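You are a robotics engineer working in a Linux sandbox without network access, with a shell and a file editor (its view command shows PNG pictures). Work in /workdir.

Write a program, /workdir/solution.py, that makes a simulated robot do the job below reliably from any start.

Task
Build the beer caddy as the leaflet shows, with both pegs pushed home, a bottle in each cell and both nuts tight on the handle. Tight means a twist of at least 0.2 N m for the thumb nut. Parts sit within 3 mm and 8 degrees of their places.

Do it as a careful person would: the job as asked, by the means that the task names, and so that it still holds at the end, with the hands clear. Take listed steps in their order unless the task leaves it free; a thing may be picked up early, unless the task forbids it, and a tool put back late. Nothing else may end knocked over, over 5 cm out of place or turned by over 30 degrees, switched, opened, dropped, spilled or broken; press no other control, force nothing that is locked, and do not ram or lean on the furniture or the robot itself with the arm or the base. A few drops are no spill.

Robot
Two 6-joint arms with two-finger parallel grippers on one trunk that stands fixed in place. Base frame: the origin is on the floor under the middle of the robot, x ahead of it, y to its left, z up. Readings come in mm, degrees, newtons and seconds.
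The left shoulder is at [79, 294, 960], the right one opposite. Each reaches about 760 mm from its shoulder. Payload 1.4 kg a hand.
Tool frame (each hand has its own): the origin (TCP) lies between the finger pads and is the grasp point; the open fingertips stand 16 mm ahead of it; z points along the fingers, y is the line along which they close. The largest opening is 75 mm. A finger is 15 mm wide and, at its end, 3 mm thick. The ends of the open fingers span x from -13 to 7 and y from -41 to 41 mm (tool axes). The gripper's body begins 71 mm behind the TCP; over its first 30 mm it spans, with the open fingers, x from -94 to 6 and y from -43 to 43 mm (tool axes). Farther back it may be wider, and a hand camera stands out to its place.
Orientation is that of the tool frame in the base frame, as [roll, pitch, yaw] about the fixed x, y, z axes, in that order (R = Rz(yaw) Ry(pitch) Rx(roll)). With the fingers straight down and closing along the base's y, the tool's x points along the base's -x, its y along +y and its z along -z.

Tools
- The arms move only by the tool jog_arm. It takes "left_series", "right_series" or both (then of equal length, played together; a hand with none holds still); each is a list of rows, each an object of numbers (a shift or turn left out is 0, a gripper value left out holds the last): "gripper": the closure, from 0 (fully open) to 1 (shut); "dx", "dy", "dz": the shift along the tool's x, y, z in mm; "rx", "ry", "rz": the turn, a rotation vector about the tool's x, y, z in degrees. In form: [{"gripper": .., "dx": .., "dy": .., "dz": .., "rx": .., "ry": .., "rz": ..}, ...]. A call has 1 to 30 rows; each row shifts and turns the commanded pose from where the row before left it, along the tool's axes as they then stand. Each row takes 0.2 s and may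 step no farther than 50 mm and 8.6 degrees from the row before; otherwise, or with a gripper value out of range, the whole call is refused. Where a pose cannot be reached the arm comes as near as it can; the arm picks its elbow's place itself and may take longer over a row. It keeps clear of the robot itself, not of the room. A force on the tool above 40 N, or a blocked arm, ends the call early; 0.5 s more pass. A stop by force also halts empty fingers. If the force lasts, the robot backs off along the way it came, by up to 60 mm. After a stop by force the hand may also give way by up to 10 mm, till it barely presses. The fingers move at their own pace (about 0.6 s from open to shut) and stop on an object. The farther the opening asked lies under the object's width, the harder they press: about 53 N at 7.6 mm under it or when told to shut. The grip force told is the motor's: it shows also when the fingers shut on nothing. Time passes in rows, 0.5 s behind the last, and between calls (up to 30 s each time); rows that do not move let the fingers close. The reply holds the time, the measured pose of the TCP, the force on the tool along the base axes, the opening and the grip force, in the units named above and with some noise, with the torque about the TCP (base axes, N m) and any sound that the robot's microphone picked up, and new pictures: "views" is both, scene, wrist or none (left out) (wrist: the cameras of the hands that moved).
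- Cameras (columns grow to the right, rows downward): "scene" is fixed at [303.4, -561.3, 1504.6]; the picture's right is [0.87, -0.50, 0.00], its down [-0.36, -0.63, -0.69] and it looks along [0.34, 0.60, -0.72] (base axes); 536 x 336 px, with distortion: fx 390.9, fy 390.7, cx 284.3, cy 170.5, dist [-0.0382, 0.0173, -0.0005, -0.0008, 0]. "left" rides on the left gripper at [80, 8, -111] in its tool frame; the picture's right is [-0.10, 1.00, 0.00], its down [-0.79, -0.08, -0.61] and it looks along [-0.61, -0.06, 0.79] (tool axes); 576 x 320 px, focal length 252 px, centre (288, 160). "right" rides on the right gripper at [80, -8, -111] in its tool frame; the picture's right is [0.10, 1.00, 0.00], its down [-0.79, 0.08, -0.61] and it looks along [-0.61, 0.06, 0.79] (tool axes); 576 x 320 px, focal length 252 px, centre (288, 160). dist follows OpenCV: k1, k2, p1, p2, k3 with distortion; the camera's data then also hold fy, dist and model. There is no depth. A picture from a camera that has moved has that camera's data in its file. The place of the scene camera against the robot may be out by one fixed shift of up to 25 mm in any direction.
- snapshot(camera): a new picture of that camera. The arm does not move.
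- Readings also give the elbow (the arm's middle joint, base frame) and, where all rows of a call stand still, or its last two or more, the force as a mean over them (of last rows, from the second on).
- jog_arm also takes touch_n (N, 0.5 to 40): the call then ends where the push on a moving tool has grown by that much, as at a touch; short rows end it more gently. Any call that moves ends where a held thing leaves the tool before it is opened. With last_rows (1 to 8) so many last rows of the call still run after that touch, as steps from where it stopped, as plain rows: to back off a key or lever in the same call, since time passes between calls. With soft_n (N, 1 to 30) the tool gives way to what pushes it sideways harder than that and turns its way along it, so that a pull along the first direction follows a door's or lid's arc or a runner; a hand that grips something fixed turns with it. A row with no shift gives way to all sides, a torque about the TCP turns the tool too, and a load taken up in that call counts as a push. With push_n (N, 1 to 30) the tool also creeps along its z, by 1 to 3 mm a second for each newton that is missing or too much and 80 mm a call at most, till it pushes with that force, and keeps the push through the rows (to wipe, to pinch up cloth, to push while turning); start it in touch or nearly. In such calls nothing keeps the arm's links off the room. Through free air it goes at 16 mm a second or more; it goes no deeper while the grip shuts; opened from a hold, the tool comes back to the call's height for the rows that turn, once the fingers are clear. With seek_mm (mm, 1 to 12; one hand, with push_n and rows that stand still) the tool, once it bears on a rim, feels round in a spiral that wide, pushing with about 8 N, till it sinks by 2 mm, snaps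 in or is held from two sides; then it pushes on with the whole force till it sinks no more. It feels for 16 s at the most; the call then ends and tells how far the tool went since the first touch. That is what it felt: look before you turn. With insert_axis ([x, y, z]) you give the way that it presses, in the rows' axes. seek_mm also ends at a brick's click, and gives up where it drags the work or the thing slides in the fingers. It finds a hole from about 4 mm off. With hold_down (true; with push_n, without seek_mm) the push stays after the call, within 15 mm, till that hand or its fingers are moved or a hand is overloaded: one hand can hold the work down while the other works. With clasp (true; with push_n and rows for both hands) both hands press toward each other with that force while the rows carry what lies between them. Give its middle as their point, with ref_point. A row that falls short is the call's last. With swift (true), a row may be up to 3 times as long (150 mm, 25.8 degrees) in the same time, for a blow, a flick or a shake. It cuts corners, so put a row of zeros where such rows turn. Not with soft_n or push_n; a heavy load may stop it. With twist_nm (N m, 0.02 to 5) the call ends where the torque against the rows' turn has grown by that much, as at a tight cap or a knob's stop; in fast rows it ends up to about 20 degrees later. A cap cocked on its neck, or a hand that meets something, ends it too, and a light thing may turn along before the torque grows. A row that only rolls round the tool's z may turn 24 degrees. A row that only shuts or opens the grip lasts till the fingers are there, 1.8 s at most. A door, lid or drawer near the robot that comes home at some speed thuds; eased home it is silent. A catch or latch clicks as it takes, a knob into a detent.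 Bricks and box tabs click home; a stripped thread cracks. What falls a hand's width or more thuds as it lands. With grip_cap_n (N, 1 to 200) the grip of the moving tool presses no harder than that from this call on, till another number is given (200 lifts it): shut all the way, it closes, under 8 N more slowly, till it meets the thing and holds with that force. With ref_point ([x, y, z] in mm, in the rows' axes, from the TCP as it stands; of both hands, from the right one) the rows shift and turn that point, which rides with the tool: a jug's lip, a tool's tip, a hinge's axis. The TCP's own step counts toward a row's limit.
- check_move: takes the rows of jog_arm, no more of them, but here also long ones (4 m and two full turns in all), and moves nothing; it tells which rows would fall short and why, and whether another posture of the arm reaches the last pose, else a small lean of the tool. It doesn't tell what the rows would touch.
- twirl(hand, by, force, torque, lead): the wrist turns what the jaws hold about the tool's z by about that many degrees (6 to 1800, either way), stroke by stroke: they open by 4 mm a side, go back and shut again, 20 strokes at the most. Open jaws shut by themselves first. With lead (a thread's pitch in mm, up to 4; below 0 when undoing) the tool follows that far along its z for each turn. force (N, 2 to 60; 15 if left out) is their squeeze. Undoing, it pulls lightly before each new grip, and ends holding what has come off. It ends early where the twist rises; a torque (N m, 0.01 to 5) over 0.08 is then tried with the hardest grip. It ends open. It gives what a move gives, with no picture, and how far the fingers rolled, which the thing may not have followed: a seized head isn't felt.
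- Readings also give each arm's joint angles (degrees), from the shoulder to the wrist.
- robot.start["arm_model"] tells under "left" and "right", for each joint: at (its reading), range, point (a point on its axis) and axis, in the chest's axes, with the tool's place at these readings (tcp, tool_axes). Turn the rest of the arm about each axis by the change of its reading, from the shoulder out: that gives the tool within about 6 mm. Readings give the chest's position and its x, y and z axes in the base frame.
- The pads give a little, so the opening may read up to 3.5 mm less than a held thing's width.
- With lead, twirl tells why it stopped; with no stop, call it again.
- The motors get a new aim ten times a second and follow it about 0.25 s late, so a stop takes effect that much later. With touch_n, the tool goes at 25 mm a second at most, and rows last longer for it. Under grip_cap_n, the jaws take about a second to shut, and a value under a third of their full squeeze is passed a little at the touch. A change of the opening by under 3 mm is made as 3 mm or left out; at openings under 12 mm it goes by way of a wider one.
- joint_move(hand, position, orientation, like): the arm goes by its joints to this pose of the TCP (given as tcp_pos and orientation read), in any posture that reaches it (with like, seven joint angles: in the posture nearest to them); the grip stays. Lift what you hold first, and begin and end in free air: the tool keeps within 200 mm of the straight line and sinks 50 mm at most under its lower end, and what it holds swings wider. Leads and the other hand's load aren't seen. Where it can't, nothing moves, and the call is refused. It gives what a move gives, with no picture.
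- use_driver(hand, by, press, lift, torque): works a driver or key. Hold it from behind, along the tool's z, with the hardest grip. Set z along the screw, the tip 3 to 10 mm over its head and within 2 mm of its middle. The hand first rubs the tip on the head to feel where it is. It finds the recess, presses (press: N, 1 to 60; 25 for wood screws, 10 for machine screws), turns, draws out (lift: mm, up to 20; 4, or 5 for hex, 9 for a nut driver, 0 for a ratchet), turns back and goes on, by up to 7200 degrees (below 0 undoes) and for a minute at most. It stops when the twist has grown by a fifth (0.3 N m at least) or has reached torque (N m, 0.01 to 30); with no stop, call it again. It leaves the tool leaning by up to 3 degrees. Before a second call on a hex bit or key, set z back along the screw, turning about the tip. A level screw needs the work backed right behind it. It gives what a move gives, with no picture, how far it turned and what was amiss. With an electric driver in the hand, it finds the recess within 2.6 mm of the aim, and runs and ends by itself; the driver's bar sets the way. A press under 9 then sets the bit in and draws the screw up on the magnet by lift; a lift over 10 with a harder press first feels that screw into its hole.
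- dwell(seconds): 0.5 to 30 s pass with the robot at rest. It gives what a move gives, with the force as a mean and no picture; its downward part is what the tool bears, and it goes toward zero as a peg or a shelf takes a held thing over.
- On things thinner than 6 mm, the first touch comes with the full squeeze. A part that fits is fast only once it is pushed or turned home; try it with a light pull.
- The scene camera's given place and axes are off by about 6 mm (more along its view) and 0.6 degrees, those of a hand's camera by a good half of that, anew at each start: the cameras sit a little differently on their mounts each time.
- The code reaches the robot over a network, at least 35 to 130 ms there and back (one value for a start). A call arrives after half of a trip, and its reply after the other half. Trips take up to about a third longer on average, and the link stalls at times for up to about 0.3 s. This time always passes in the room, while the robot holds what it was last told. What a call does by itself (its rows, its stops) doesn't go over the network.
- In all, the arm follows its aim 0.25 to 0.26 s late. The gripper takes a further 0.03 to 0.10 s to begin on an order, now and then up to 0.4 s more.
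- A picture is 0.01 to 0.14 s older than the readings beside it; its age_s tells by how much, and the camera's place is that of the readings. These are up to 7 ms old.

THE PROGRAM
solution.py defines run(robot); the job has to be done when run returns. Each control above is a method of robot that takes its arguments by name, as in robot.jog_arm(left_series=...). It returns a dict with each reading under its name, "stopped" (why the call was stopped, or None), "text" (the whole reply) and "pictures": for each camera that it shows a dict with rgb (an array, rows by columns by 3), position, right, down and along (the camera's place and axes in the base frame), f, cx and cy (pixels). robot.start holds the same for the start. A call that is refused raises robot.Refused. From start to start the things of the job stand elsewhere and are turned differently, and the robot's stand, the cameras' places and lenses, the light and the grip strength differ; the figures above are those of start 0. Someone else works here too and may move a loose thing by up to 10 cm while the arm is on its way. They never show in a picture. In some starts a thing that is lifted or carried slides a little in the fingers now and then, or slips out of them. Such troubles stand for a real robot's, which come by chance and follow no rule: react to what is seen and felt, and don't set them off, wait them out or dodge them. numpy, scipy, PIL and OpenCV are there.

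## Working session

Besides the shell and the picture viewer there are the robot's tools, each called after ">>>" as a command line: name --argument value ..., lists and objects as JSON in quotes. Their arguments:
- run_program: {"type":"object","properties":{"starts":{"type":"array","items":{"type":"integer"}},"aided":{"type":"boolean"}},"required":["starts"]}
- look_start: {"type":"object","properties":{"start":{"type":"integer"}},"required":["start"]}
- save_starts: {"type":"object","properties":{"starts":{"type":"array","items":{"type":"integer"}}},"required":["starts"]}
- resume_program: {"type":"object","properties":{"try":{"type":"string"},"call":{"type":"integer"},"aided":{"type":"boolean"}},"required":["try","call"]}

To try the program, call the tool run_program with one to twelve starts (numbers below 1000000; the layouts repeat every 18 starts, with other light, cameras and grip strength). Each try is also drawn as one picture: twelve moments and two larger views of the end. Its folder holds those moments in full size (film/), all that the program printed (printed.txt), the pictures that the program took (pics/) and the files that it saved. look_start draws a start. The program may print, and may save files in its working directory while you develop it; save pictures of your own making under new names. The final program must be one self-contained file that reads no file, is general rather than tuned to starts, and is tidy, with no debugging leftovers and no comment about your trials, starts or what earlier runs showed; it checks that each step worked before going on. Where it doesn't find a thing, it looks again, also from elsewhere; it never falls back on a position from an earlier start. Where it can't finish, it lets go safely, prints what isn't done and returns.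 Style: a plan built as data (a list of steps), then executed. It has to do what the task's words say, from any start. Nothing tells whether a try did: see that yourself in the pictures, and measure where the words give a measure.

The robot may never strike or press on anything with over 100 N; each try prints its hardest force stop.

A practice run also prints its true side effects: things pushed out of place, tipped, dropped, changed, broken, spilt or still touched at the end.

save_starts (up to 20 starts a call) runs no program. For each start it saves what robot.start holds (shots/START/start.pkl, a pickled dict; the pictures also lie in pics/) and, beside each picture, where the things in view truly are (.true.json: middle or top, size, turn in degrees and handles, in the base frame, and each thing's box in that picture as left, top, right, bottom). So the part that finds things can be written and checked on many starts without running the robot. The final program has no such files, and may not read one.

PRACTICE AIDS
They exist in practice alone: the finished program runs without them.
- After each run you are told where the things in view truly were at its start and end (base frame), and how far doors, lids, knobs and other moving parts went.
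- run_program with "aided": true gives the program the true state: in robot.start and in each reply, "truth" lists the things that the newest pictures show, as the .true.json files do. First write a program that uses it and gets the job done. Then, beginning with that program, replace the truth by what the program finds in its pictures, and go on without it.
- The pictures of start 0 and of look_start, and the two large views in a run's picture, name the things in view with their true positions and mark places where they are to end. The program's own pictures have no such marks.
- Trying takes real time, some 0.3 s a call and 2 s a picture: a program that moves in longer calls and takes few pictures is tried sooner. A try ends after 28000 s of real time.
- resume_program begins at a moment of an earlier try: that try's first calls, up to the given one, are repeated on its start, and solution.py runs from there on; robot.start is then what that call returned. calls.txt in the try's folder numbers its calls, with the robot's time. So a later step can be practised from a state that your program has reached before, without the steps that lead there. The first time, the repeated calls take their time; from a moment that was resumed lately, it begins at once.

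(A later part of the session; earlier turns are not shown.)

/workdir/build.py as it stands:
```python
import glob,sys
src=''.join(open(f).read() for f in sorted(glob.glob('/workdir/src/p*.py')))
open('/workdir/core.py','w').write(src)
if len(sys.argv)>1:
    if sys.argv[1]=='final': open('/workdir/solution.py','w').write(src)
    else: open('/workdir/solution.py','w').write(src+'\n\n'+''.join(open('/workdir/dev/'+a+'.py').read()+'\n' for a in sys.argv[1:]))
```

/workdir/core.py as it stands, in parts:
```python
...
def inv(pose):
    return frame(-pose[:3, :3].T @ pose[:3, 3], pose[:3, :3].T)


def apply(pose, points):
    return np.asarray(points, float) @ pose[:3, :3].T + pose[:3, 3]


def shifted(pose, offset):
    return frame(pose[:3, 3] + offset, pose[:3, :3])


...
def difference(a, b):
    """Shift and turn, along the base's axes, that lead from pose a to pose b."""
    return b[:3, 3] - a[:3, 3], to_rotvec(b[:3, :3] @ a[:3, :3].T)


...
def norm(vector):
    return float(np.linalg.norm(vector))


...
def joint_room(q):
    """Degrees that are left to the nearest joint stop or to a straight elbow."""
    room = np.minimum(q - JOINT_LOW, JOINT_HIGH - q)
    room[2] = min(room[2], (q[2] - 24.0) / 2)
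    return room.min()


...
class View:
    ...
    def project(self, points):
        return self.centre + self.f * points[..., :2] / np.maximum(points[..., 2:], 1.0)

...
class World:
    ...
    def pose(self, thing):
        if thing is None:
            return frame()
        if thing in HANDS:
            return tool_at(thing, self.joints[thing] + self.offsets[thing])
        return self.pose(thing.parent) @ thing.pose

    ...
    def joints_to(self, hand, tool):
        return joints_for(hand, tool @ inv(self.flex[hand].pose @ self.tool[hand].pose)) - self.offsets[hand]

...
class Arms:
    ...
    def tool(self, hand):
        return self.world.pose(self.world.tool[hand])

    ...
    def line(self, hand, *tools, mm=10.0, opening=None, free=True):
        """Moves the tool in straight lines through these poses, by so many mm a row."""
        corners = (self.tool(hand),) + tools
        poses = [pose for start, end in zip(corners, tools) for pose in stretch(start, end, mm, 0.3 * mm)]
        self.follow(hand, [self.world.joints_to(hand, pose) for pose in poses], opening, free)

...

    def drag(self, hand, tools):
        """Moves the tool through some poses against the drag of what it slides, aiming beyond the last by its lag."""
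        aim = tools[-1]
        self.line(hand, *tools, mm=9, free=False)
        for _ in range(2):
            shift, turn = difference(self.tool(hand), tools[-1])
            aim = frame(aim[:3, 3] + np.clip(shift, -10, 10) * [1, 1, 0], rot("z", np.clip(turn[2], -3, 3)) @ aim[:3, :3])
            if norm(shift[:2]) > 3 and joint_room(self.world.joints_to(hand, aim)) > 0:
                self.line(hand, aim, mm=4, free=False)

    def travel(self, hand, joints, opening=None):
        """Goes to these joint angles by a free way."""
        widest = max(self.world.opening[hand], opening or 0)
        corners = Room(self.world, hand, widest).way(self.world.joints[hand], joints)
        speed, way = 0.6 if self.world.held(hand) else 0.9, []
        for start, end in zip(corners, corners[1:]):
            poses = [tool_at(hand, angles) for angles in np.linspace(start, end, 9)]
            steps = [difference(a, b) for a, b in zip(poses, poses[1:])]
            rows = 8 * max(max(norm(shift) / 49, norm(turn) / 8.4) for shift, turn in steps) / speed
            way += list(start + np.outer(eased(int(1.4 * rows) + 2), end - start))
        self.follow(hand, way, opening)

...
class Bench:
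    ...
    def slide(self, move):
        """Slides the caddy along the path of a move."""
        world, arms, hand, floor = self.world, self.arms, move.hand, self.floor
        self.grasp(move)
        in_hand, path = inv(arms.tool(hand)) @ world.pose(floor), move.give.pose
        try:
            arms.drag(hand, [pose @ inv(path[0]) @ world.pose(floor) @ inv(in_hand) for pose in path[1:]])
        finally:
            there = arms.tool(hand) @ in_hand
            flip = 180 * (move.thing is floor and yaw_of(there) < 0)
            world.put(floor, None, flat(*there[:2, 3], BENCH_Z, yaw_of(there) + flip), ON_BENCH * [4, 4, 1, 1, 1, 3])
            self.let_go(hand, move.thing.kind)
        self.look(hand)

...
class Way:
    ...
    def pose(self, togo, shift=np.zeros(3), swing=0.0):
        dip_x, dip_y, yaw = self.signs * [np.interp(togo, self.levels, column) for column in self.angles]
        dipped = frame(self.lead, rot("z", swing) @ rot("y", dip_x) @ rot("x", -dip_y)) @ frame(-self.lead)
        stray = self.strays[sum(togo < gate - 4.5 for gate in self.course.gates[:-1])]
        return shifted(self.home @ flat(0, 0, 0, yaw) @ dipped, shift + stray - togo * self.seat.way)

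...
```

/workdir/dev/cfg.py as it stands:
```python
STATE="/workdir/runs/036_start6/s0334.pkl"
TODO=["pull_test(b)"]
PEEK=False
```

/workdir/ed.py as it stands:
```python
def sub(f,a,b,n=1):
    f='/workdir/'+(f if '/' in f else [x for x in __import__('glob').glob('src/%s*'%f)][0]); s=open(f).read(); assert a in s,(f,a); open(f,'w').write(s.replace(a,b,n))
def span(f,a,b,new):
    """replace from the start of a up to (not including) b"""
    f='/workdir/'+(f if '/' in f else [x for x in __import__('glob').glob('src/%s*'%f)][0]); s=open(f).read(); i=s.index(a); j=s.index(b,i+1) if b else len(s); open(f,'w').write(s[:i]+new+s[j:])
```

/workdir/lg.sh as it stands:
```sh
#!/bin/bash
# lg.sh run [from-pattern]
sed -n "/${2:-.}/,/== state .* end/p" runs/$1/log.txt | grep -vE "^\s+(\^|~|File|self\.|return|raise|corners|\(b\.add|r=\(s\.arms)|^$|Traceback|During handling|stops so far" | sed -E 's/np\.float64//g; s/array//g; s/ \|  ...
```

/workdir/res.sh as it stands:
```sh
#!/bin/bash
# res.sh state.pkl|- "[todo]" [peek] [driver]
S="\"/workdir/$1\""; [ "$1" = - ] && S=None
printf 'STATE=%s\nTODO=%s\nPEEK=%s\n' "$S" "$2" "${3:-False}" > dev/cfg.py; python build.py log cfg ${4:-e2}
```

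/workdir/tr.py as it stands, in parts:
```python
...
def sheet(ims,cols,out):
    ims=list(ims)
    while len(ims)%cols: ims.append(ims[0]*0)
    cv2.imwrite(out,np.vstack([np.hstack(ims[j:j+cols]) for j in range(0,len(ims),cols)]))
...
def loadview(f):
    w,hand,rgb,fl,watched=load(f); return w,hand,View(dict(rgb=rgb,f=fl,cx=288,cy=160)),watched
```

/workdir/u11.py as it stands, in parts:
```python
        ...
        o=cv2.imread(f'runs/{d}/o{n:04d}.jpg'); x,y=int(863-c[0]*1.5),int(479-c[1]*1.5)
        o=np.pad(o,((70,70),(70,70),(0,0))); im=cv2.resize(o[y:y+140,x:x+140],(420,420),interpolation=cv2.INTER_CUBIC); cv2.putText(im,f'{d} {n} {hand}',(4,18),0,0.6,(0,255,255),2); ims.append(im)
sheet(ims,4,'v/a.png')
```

```bash
cd /workdir && grep -n "bear_on\|line_up\|back_off\|leave\|centre\|let_go\|drag\|def " mock.py | head -40; ./res.sh runs/036_start11/s0133.pkl "range(3,6)"; (OMP_NUM_THREADS=1 timeout 3000 python m4.py "range(0,18)" 6 > mk/out1.txt 2>&1 &) ; sleep 1
```

```text
4:def make(s,cls=None,verbose=False):
9:        def look(self,hand,watched=(),view=None): self.rows+=2; return {}
10:        def confirm(self,hand,thing): pass
11:        def sits(self,*a): return True
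12:        def turn_nut(self,*a): return [1.0]
13:        def line_up(self,seats): self.width=HANDLING[seats[0].kind].width; m=super().line_up(seats); self.ev.append("%s%d"%(seats[0].kind,round(np.degrees(np.arccos(-m[0].grip[2,2]))))); return m
14:        def slide(self,move):
16:        def watch(self,hand,thing,way):
18:        def grasp(self,move):
32:    def steer(hand,way,pushes=None): return list(way),np.zeros(6)
33:    def send(aims,opening=None,**o):
43:def top(b,title=''):
```

>>> resume_program --try "036_start11" --call 133

```text
start 11: the program ran to its end; ended at 577 s after 189 calls; force stops 0; side effects: none; picture: runs/038_start11/film.png
truly, at the start (base frame, mm): caddy floor middle [602.0, -29.0, 752.0], turned -108.0 degrees; end board middle [595.0, 322.0, 862.0], turned -90.0 degrees; locking peg middle [350.0, -71.0, 749.0], turned -84.0 degrees; side slat middle [360.0, 270.0, 780.0], turned -90.0 degrees; end board middle [595.0, 258.0, 862.0], turned 90.0 degrees; locking peg middle [410.0, -203.0, 749.0], turned -109.0 degrees; side slat middle [412.0, 270.0, 780.0], turned -90.0 degrees; notched divider middle [415.0, -255.0, 780.0], turned 0.0 degrees; forked divider middle [464.0, 270.0, 776.0], turned -90.0 degrees; handle bar middle [457.0, 146.0, 748.0], turned 175.0 degrees; stubby bottle middle [621.0, -197.0, 824.0], turned 109.0 degrees; stubby bottle middle [795.0, -269.0, 824.0], turned -3.0 degrees; stubby bottle middle [369.0, 20.0, 824.0], turned 155.0 degrees; stubby bottle middle [586.0, -294.0, 824.0], turned 169.0 degrees; thumb nut middle [355.0, -185.0, 747.0], turned 44.0 degrees; thumb nut middle [458.0, 25.0, 747.0], turned -24.0 degrees
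truly, at the end (base frame, mm): caddy floor middle [387.0, 50.0, 752.0], turned 119.0 degrees; end board middle [418.0, -8.0, 863.0], turned 119.0 degrees; locking peg middle [427.0, -24.0, 754.0], turned -28.0 degrees; end board middle [355.0, 108.0, 862.0], turned -62.0 degrees; locking peg middle [346.0, 124.0, 754.0], turned 22.0 degrees; notched divider middle [415.0, -260.0, 780.0], turned 0.0 degrees; forked divider middle [464.0, 270.0, 776.0], turned -90.0 degrees; stubby bottle middle [622.0, -88.0, 824.0], turned 123.0 degrees; stubby bottle middle [795.0, -269.0, 824.0], turned -3.0 degrees; stubby bottle middle [641.0, 156.0, 824.0], turned -174.0 degrees; stubby bottle middle [667.0, -191.0, 824.0], turned -171.0 degrees; thumb nut middle [355.0, -185.0, 747.0], turned 44.0 degrees; red hose middle [490.0, -446.0, 744.0]; leaflet middle [856.0, 50.0, 873.0], turned -94.0 degrees
real 321 cpu 45
```

```bash
cd /workdir && W=150 ./lg.sh 038_start11 | grep -v "look \|  move " | head -90; cat mk/out1.txt | cut -c1-300
```

```text
 sits end board [ 0.9 102.01 0.87 81.85] [-0.36 -0.24 0.18] [ 0.05 -0.05 0.07]
[135 245s] grasp ('right', 'peg', ([ 426., -197., 749.]), (4.8))
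[143 256s] set_down (([ 433., -168., 749.]), -44)
[152 273s] grasp ('right', 'bottle', ([ 638., -185., 740.]), (2.0))
 move 161 right rows 6 err [-2.4 -1.8 -5. ] [0. 0.6 0. ] F [ 2.2 -0.6 -4.1] w 28.2
[162 292s] set_down (([634., -75., 740.]), 27)
 move 163 right rows 7 err [-3.1 -1.1 -3.7] [-0.1 1. -0.3] F [-2.4 -1.1 -4.5] w 28.2
 move 165 right rows 3 err [-1.3 -1. 4.6] [-0.1 -0.1 0. ] F [-3.6 -1.4 -4. ] w 28.2
[170 301s] grasp ('right', 'bottle', ([ 606., -284., 740.]), (2.5))
 move 171 right rows 11 err [ 2.4 -1.6 4.8] [ 0.1 -1.1 -0. ] F [-0.6 0.2 -0.1] w 50.3
 move 177 right rows 6 err [-1.7 1.4 -3.6] [-0.1 0.8 0.2] F [ 0.7 0.6 -4.1] w 28.2
[178 315s] set_down (([ 684., -175., 740.]), 16)
 move 179 right rows 8 err [-1.6 1.2 -5.5] [-0.2 1.1 0. ] F [-4.8 -0.1 -4.1] w 28.2
 move 185 right rows 5 err [2.7 1.2 3.2] [ 0.1 -0.7 -0.1] F [3. 1.2 0.3] w 50.3
[186 325s] grasp ('right', 'peg', ([ 432., -168., 749.]), (2.6))
[186 325s] rest left
[196 342s] fit ('right', 'peg')
 before watch togo 59.6 off [ 0. -1.3 1.9] turn [-0.7 -0.2 -0.1] sd [1.6 2.25 2.34 2.02 0.68 0.49]
 after watch togo 63.3 off [ 0. -0.1 2.1] turn [-0.7 -0.3 0. ] sd [0.32 0.22 0.3 0.64 0.37 0.4 ]
 lead_in [1 1 1] togo 39.7 off [ 0. -0.3 -0.4] turn [-0.2 -0. 0. ] sd [0.5 0.27 0.4 0.47 0.36 0.38]
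 press 207 rows 4 goal 35.7 f 0.5 -> togo 35.9 off [ 0. 0.5 -0.6] turn [ 0.3 -0.1 -0.3] F [-1.2 -1.2 1. ]
 press 208 rows 5 goal 27.9 f 0.5 -> togo 25.4 off [ 0. -0.5 0.5] turn [-0.3 -0.1 0.3] F [ 1.5 0.9 -0.6]
 press 209 rows 6 goal 14.0 f 0.5 -> togo 11.7 off [ 0. -0.6 0.6] turn [-0.3 -0.1 0.3] F [2.9 0.4 0.1]
 press 210 rows 7 goal -1.5 f 0.5 -> togo 0.1 off [ 0. -0.7 1. ] turn [-0.2 0. -0.1] F [ 4.9 -1.7 -0.6]
 press 211 rows 3 goal -0.5 f 2.0 -> togo -0.4 off [ 0. -0.2 -0. ] turn [ 0.1 -0. -0.2] F [ 0.2 -3.4 1.4]
[212 373s] leave ('right', 'peg')
 sits peg [ 0.78 11.68 0.71 22.36] [ 0.08 0.02 -0.36] [-0.36 -0.41 0.1 ]
== state 217 t=377.7 step 3 True
[217 378s] slide (([472., 82., 740.]), -177)
[217 378s] grasp ('left', 'end board', ([488., -21., 744.]), (1.6))
[217 378s] rest right
 move 227 left rows 40 err [ 6.7 0. -0.6] [-0. -1.2 0.9] F [-0.1 0.6 -1.5] w 11.6
 move 228 left rows 4 err [ 9.1 -0.7 0.2] [-0.2 -1.5 0.7] F [ 2.8 -0.5 -1.8] w 11.6
[232 416s] grasp ('left', 'peg', ([364., -65., 749.]), (6.7))
[240 430s] set_down (([ 399., -122., 749.]), -64)
[248 441s] slide (([391., 66., 740.]), 120)
[248 441s] grasp ('right', 'end board', ([415., 79., 744.]), (1.2))
[248 441s] rest left
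 move 258 right rows 24 err [ 5.5 -9.3 0.9] [-1.7 -1.1 -0.6] F [ 0.6 -2.5 0.8] w 11.6
 move 259 right rows 6 err [ 8. -14. 1.3] [-1.9 -1. -1.7] F [-1. -5.2 -0.8] w 11.6
 move 260 right rows 6 err [ 8.4 -14.5 1.6] [-2.2 -1.3 -1.8] F [-0.4 -5.2 0.9] w 11.6
 move 263 right rows 7 err [-0.9 -1. -3.2] [-0.1 0.2 -0.1] F [ 0. 0.6 -0.4] w 29.6
== state 264 t=473.8 step 4 True
 sits end board [ 0.79 54.95 0.88 93.19] [-0.4 -0.1 0.19] [ 0.07 -0.04 -0.04]
[266 474s] grasp ('right', 'peg', ([ 399., -120., 749.]), (3.3))
 move 269 right rows 5 err [-3.4 -2.4 -1.8] [-0.2 0.4 -0.1] F [-1.6 -0.3 0.5] w 35.4
[275 487s] set_down (([ 565., -268., 749.]), -77)
[283 499s] grasp ('right', 'peg', ([ 567., -266., 749.]), (3.1))
[291 513s] fit ('right', 'peg')
 before watch togo 58.1 off [0. 0.3 0.6] turn [-0.5 0.2 -0.6] sd [1.67 2.07 2.33 1.82 1.09 0.48]
 after watch togo 62.8 off [ 0. 2.2 -0.4] turn [-0.3 0.7 -0.6] sd [0.18 0.22 0.22 0.53 0.41 0.28]
 lead_in [1 1 1] togo 40.4 off [ 0. 0.2 -0.1] turn [-0.3 0.1 -0.2] sd [0.3 0.4 0.28 0.44 0.37 0.28]
 press 305 rows 4 goal 36.4 f 0.5 -> togo 35.8 off [ 0. -0.1 0.7] turn [-0.1 -0.2 0.2] F [ 0.8 -0.4 -1.2]
 press 306 rows 5 goal 27.8 f 0.5 -> togo 26.5 off [0. 0.1 0.2] turn [ 0. -0.3 0.4] F [ 1.1 -0.1 -0.5]
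 press 307 rows 7 goal 14.0 f 0.5 -> togo 12.8 off [0. 0. 0.3] turn [ 0.1 -0.3 -0. ] F [ 2. 0.5 -1.2]
 press 308 rows 7 goal -1.5 f 0.5 -> togo -0.0 off [0. 0.2 0.1] turn [ 0.2 -0.4 -0. ] F [ 0.9 -1.9 -0.1]
 press 309 rows 3 goal -0.5 f 2.0 -> togo -0.4 off [0. 0.7 0.6] turn [-0.2 -0.3 -0.2] F [ 0.2 -1.2 -1.8]
[310 559s] leave ('right', 'peg')
 sits peg [ 0.87 5.05 0.7 25.02] [0.45 0.29 0.2 ] [ 2.49 -0.26 -0.41]
 sits peg [0 0 0 0] [-0.15 0.09 -0.33] [0.25 0.56 0.01]
 sits peg [ 0.54 24.71 0. 0. ] [-0.4 0.67 -0.51] [-5.18 1.62 0.62]
== state 322 t=577.4 step 5 True
== state 322 t=577.4 end
slat rack [418.3 278.2 740.1] 1.2 0.1
slat [366.2 277.3 743.8] -88.8 0.2
slat [418.2 278.5 743.9] -88.7 0.2
forked divider [470.2 279.5 744.2] -88.8 0.1
board rack [601.1 300.6 740.4] 1.5 0.2
end board [364.6 114.2 744.3] -60.1 0.2
end board [430.3 -0.7 744.3] 119.9 0.0
bottle [649.6 169.1 739.9] -12.2 0.1
bottle [636.7 -75.6 740.1] 26.1 0.1
bottle [ 813.4 -252.4 739.9] 1.3 0.0
handle [429.8 416.2 740. ] 20.3 0.0
peg [438.6 -16. 754.5] 119.3 1.8
peg [355.2 128.8 753.5] -59.7 5.4
nut [562. 408. 740.1] 9.1 0.0
nut [ 370.6 -179.4 740.1] 1.9 0.0
floor [397.3 56.6 740.1] 119.8 0.0
divider stand [ 432.6 -250.1 739.7] 1.8 0.2
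notched divider [ 432.5 -250. 743.7] 2.0 0.3
bottle [ 683.5 -177.7 740. ] 16.1 0.0
0 47s cpu, 334s sim l:h l:floor @467,96,100 l:end l:end r:peg r:b r:peg r:end @391,89,13 l:end @385,52,121 r:b r:peg [5] 
1 70s cpu, 480s sim l:h l:peg l:nut l:floor @489,90,100 l:end l:end l:b r:b r:peg r:nut r:end @485,96,21 l:end @485,108,100 l:peg r:b r:b r:peg [5] 
2 57s cpu, 401s sim l:h r:nut r:floor @453,-4,97 l:end l:end r:peg r:b r:b r:peg l:end @438,-3,-163 r:end @385,8,120 r:peg r:peg [5] 
3 59s cpu, 431s sim l:h l:floor @426,33,94 l:end l:end r:peg r:peg r:b l:b r:peg l:end @355,-4,-161 r:end @350,32,127 r:peg r:b r:peg [5] 
4 49s cpu, 346s sim l:floor @402,108,103 l:end l:end r:b l:b r:nut r:peg l:end @383,89,-169 r:end @350,69,129 r:peg r:b r:peg [5] 
5 73s cpu, 444s sim l:h l:floor @384,58,92 l:end l:end r:peg r:b r:b r:peg l:end @398,10,176 l:nut r:end @360,58,121 r:peg r:b r:b r:peg [5] 
6 38s cpu, 337s sim l:h l:nut r:floor @436,8,110 l:end l:end r:b r:peg r:end @435,-31,15 l:end @435,8,110 r:peg r:peg [5] 
7 68s cpu, 421s sim l:end l:end r:b r:peg l:nut l:nut r:end @453,66,2 l:b l:end @350,112,123 l:b r:peg r:b r:peg [5] 
8 52s cpu, 431s sim l:end l:end r:b r:peg r:b r:b r:peg l:b l:end @419,28,178 r:peg r:end @360,8,125 r:peg r:b r:peg [5] 
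9 47s cpu, 417s sim l:b r:peg l:h l:nut r:floor @451,58,108 l:end l:end r:b r:peg l:end @467,46,-170 r:end @435,54,114 r:peg r:b r:peg [5] 
```

```bash
cd /workdir && grep "look" runs/038_start11/log.txt | tail -6; python - <<'E'
from tr import *
ims=[]
for n in (314,315,316,317,318,319,320,321,322):
    try: w,hand,view,watched=loadview(f'runs/038_start11/w{n:04d}.pkl')
    except Exception: continue
    t=watched[0]; c=view.project(apply(inv(w.pose(w.camera[hand])),apply(w.pose(t),(-19,0,0)))[None])[0]
    if not (0<c[0]<576 and 0<c[1]<320): continue
    o=np.pad(view.rgb[:,:,::-1],((50,50),(50,50),(0,0))); x,y=int(c[0]),int(c[1])
    im=cv2.resize(o[y:y+100,x:x+100][::-1,::-1].copy(),(420,420),interpolation=cv2.INTER_CUBIC); cv2.putText(im,f'{n} {hand}',(4,18),0,0.6,(0,255,255),2); ims.append(im)
sheet(ims,3,'v/a.png')
E
```

```text
   look 314 left 0.1s peg:0.87/5 | missing
   look 315 right 0.1s peg:0.70/25 bottle:0.57/21 | missing
   look 316 left 0.1s  | missing
   look 317 right 0.1s bottle:0.57/21 | missing
   look 320 left 0.1s peg:0.54/25 nut:0.23/9 | missing
   look 322 right 0.1s  | missing
```

View /workdir/v/a.png

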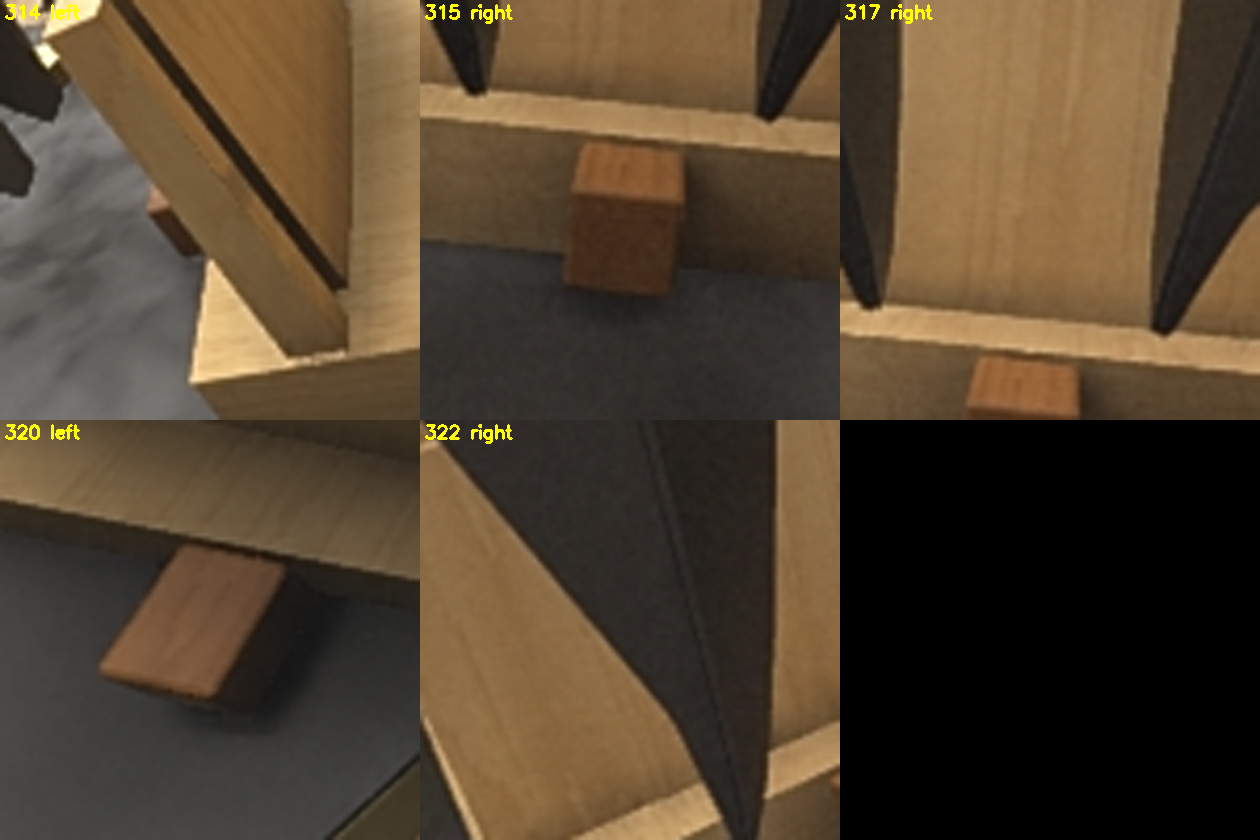

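```bash
cd /workdir && grep -lE "slipped|leaves the tool|left the tool|STOP" runs/0[23]*/log.txt | tr '\n' ' '; echo; grep -hE "slipped|STOP" runs/0[23]*/log.txt | cut -c1-140 | sed -E 's/[0-9]+ /N /' | awk '{print substr($0,1,70)}' | sort | uniq -c | sort -rn | head -20; grep -hE "NOTE|TEXT" runs/03*/log.txt | sed -E 's/[0-9]+/N/g' | cut -c1-110 | sort | uniq -c | sort -rn | head; cat mk/out1.txt | tail -8 | cut -c1-250
```

```text
runs/025_start0/log.txt runs/028_start2/log.txt runs/028_start4/log.txt runs/028_start5/log.txt runs/028_start6/log.txt runs/029_start2/log.txt runs/030_start2/log.txt runs/031_start2/log.txt runs/032_start1/log.txt runs/032_start5/log.txt runs/034_start12/log.txt runs/034_start14/log.txt runs/034_start15/log.txt runs/034_start17/log.txt runs/034_start9/log.txt runs/035_start14/log.txt 
     20    STOP N stopped in row 4 (right hand): the held thing left the tool;
     19    STOP N stopped in row 3 (left hand): the arm was blocked (hand on s
     15    STOP N stopped in row 3 (left hand): the arm was blocked; the comma
      9    STOP N stopped in row 4 (left hand): the held thing left the tool; 
      5    STOP N stopped in row 4 (left hand): the arm was blocked; the comma
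      3    STOP N stopped in row 6 (left hand): the held thing left the tool; 
      3    STOP N stopped in row 3 (left hand): the held thing left the tool; 
      2    STOP N stopped in row 7 (left hand): the held thing left the tool; 
      2    STOP N stopped in row 4 (right hand): the held thing left the tool 
      2    STOP N stopped in row 3 (right hand): the held thing left the tool;
      2    STOP N stopped in row 2 (right hand): the held thing left the tool 
      1    STOP N stopped in row 8 (left hand): the arm was blocked; the comma
      1    STOP N stopped in row 7 (right hand): the held thing left the tool;
      1    STOP N stopped in row 7 (left hand): the arm was blocked; the comma
      1    STOP N stopped in row 6 (right hand): the held thing left the tool;
      1    STOP N stopped in row 6 (left hand): the arm was blocked; the comma
      1    STOP N stopped in row 5 (left hand): the arm was blocked; the comma
      1    STOP N stopped in row 4 (left hand): the arm was blocked (hand on s
      1    STOP N stopped in row 27 (right hand): the arm was blocked; the com
      1    STOP N stopped in row 2 (left hand): the arm was blocked; the comma
    467    NOTE N stops so far N
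      1    NOTE N right hand out of reach, approached as far as the arm can row N (row N: the arm would meet the robot
      1    NOTE N left hand out of reach, approached as far as the arm can row N (row N: the arm would meet the robot'
      1    NOTE N left hand out of reach, approached as far as the arm can row N (row N: joint N at its end (N is at t
2 57s cpu, 401s sim l:h r:nut r:floor @453,-4,97 l:end l:end r:peg r:b r:b r:peg l:end @438,-3,-163 r:end @385,8,120 r:peg r:peg [5] 
3 59s cpu, 431s sim l:h l:floor @426,33,94 l:end l:end r:peg r:peg r:b l:b r:peg l:end @355,-4,-161 r:end @350,32,127 r:peg r:b r:peg [5] 
4 49s cpu, 346s sim l:floor @402,108,103 l:end l:end r:b l:b r:nut r:peg l:end @383,89,-169 r:end @350,69,129 r:peg r:b r:peg [5] 
5 73s cpu, 444s sim l:h l:floor @384,58,92 l:end l:end r:peg r:b r:b r:peg l:end @398,10,176 l:nut r:end @360,58,121 r:peg r:b r:b r:peg [5] 
6 38s cpu, 337s sim l:h l:nut r:floor @436,8,110 l:end l:end r:b r:peg r:end @435,-31,15 l:end @435,8,110 r:peg r:peg [5] 
7 68s cpu, 421s sim l:end l:end r:b r:peg l:nut l:nut r:end @453,66,2 l:b l:end @350,112,123 l:b r:peg r:b r:peg [5] 
8 52s cpu, 431s sim l:end l:end r:b r:peg r:b r:b r:peg l:b l:end @419,28,178 r:peg r:end @360,8,125 r:peg r:b r:peg [5] 
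9 47s cpu, 417s sim l:b r:peg l:h l:nut r:floor @451,58,108 l:end l:end r:b r:peg l:end @467,46,-170 r:end @435,54,114 r:peg r:b r:peg [5] 
```

```bash
cd /workdir && grep -E "left the tool" runs/0[23]*/log.txt | awk -F: '{print $1}' | uniq -c; grep -E "left the tool" runs/0[23]*/log.txt | grep -v "; \+(" | cut -c1-260 | head -50 | awk 'NR%4==0'; ps aux | grep m4.py | head -3; cat mk/out1.txt | tail -n +11 | cut -c1-250
```

```text
      2 runs/025_start0/log.txt
      2 runs/028_start5/log.txt
      4 runs/032_start1/log.txt
      6 runs/032_start5/log.txt
      8 runs/034_start12/log.txt
     16 runs/034_start14/log.txt
     10 runs/034_start15/log.txt
     16 runs/034_start17/log.txt
     19 runs/034_start9/log.txt
      8 runs/035_start14/log.txt
runs/028_start5/log.txt:TROUBLE 3 Stopped('an arm was stopped: stopped in row 6 (right hand): the held thing left the tool; the commanded pose is now the measured one') add>fetch>park>take>line>follow>follow>send>send
runs/032_start1/log.txt:TROUBLE 19 Stopped('an arm was stopped: stopped in row 4 (left hand): the held thing left the tool; the commanded pose is now the measured one') tighten>turn_nut>send>send
runs/032_start5/log.txt:TROUBLE 3 Stopped('an arm was stopped: stopped in row 4 (right hand): the held thing left the tool; the commanded pose is now the measured one') peg>add>fit>reach>travel>follow>follow>send>send
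runs/034_start12/log.txt:TROUBLE 12 NoWay('an arm was stopped: stopped in row 6 (left hand): the held thing left the tool; the commanded pose is now the measured one') add>fetch>take>line>follow>follow>send>send
runs/034_start12/log.txt:TROUBLE 19 NoWay('an arm was stopped: stopped in row 4 (left hand): the held thing left the tool; the commanded pose is now the measured one') tighten>turn_nut>send>send
runs/034_start14/log.txt:TROUBLE 17 NoWay('an arm was stopped: stopped in row 4 (right hand): the held thing left the tool; the commanded pose is now the measured one') tighten>turn_nut>send>send
runs/034_start14/log.txt:TROUBLE 17 NoWay('an arm was stopped: stopped in row 4 (right hand): the held thing left the tool; the commanded pose is now the measured one') tighten>turn_nut>send>send
runs/034_start14/log.txt:TROUBLE 17 NoWay('an arm was stopped: stopped in row 4 (right hand): the held thing left the tool; the commanded pose is now the measured one') tighten>turn_nut>send>send
runs/034_start14/log.txt:TROUBLE 17 NoWay('an arm was stopped: stopped in row 4 (right hand): the held thing left the tool; the commanded pose is now the measured one') tighten>turn_nut>send>send
runs/034_start15/log.txt:TROUBLE 18 NoWay('an arm was stopped: stopped in row 4 (right hand): the held thing left the tool; the commanded pose is now the measured one') tighten>turn_nut>send>send
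runs/034_start15/log.txt:TROUBLE 18 NoWay('an arm was stopped: stopped in row 4 (right hand): the held thing left the tool; the commanded pose is now the measured one') tighten>turn_nut>send>send
runs/034_start15/log.txt:TROUBLE 19 NoWay('an arm was stopped: stopped in row 4 (right hand): the held thing left the tool; the commanded pose is now the measured one') tighten>turn_nut>send>send
agent     9475  0.0  0.0   7696  3244 ?        S    01:32   0:00 timeout 3000 python m4.py range(0,18) 6
agent     9604  0.0  0.0   4320  2632 ?        S    01:42   0:00 grep m4.py
```

```bash
cd /workdir && grep -E "^TROUBLE.*(left the tool|slipped)" runs/0[23]*/log.txt | grep -v tighten | sed -E 's/an arm was stopped: //; s/; the commanded pose is now the measured one//' | cut -c1-220; grep -hE "^TROUBLE" runs/03[2-6]*/log.txt | sed -E 's/[0-9.]+/N/g' | cut -c1-120 | sort | uniq -c | sort -rn | head -40
```

```text
runs/028_start5/log.txt:TROUBLE 3 Stopped('stopped in row 6 (right hand): the held thing left the tool') add>fetch>park>take>line>follow>follow>send>send
runs/032_start1/log.txt:TROUBLE 5 Stopped('stopped in row 6 (left hand): the held thing left the tool') peg>add>fetch>park>take>line>follow>follow>send>send
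runs/032_start5/log.txt:TROUBLE 3 Stopped('stopped in row 6 (left hand): the held thing left the tool') peg>add>fetch>park>take>line>follow>follow>send>send
runs/032_start5/log.txt:TROUBLE 3 Stopped('stopped in row 4 (right hand): the held thing left the tool') peg>add>fit>reach>travel>follow>follow>send>send
runs/032_start5/log.txt:TROUBLE 12 Stopped('stopped in row 7 (left hand): the held thing left the tool') add>fetch>take>line>follow>follow>send>send
runs/034_start12/log.txt:TROUBLE 12 NoWay('stopped in row 6 (left hand): the held thing left the tool') add>fetch>take>line>follow>follow>send>send
runs/034_start12/log.txt:TROUBLE 16 NoWay('stopped in row 7 (right hand): the held thing left the tool') add>fetch>take>line>follow>follow>send>send
     26 TROUBLE N NoWay('an arm was stopped: stopped in row N (right hand): the held thing left the tool; the commanded pose is 
     14 TROUBLE N Trouble('not found: notched divider') add>fetch>find
     12 TROUBLE N NoWay('an arm was stopped: stopped in row N (left hand): the held thing left the tool; the commanded pose is n
      9 TROUBLE N NoWay('there is no place to which the peg can be moved') peg>add>fetch>park
      8 TROUBLE N NoWay('there is no place to which the bottle can be moved') add>fetch>park
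      8 TROUBLE N NoWay('there is no place for the caddy that the arms can reach') peg>add>fetch>move_caddy
      7 TROUBLE N NoWay('there is no place to which the nut can be moved') add>fetch>park
      5 TROUBLE N NoWay("the left hand can't bring the forked divider to its place as it holds it") add>fit>best_way
      4 TROUBLE N Stopped('an arm was stopped: stopped in row N (left hand): the held thing left the tool; the commanded pose is
      4 TROUBLE N Changed('the bottle is not where it was') add>fetch>take>grasp>confirm
      4 TROUBLE N Changed('the bottle is not seen at its place') add>check
      3 TROUBLE in recover NoWay('the left arm has no free way') recover>park>set_down>reach>travel>way
      3 TROUBLE N Changed('the end board has been moved') add>fetch>take>grasp
      3 TROUBLE N Changed('the bottle has been moved') peg>add>fetch>park>take>grasp
      3 TROUBLE N Changed('a peg is not home') peg>back_off
      3 TROUBLE N Changed("the caddy's path is not free") turn_round>move_caddy>slide_to
      2 TROUBLE N NoWay('there is no place to which the nut can be moved') turn_round>move_caddy>slide_to>park
      2 TROUBLE N NoWay('an arm was stopped: stopped in row N (right hand): the arm was blocked; the commanded pose is now the m
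      2 TROUBLE N Changed('the nut is not where it was') add>fetch>take>grasp>confirm
      2 TROUBLE N Changed('the notched divider is not seen at its place') add>check
      2 TROUBLE N Changed('the forked divider does not go into its place') add>fit
      1 TROUBLE N Stopped('an arm was stopped: stopped in row N (right hand): the held thing left the tool; the commanded pose i
      1 TROUBLE N NoWay('an arm was stopped: joint N at its end (N is at the shoulder)') add>fit>lead_to>line>follow>follow>send
      1 TROUBLE N IndexError('tuple index out of range') tighten>turn_nut
      1 TROUBLE N Changed('the peg is not where it was') peg>add>fetch>take>grasp>confirm
      1 TROUBLE N Changed('the peg is not seen at its place') peg>push>check
      1 TROUBLE N Changed('the peg has been moved') <lambda>>move_caddy>slide_to>park>take>grasp
      1 TROUBLE N Changed('the nut is not where it was') turn_round>move_caddy>slide_to>park>confirm
      1 TROUBLE N Changed('the nut is not where it was') add>fetch>park>confirm
      1 TROUBLE N Changed('the handle is not where it was') peg>add>fetch>park>take>grasp>confirm
      1 TROUBLE N Changed('the handle has been moved') add>fetch>park>take>grasp
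      1 TROUBLE N Changed('the floor has been moved') <lambda>>move_caddy>slide_to>slide>grasp
      1 TROUBLE N Changed('the bottle sits badly') add
      1 TROUBLE N Changed('the bottle does not go into its place') add>fit
```

```bash
cd /workdir && cat > e61.py <<'E'
from ed import *
span('p7','    def drag(','    def travel(','''    def drag(self, hand, poses, in_hand):
        """Slides what the hand grips through some poses; friction makes it lag, so the hand goes on by that much."""
        aim = poses[-1]
        self.line(hand, *(pose @ inv(in_hand) for pose in poses), mm=9, free=False)
        for _ in range(2):
            lag = difference(self.tool(hand) @ in_hand, poses[-1])[0] * [1, 1, 0]
            aim = shifted(aim, np.clip(lag, -10, 10))
            if norm(lag) > 4 and joint_room(self.world.joints_to(hand, aim @ inv(in_hand))) > 0:
                self.line(hand, aim @ inv(in_hand), mm=4, free=False)

''')
sub('p9','arms.drag(hand, [pose @ inv(path[0]) @ world.pose(floor) @ inv(in_hand) for pose in path[1:]])','arms.drag(hand, [pose @ inv(path[0]) @ world.pose(floor) for pose in path[1:]], in_hand)')
E
python e61.py; pkill -f m4.py; tail -n +11 mk/out1.txt | cut -c1-250; ./res.sh - "range(len(PLAN))"
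```

```text
(no output)
```

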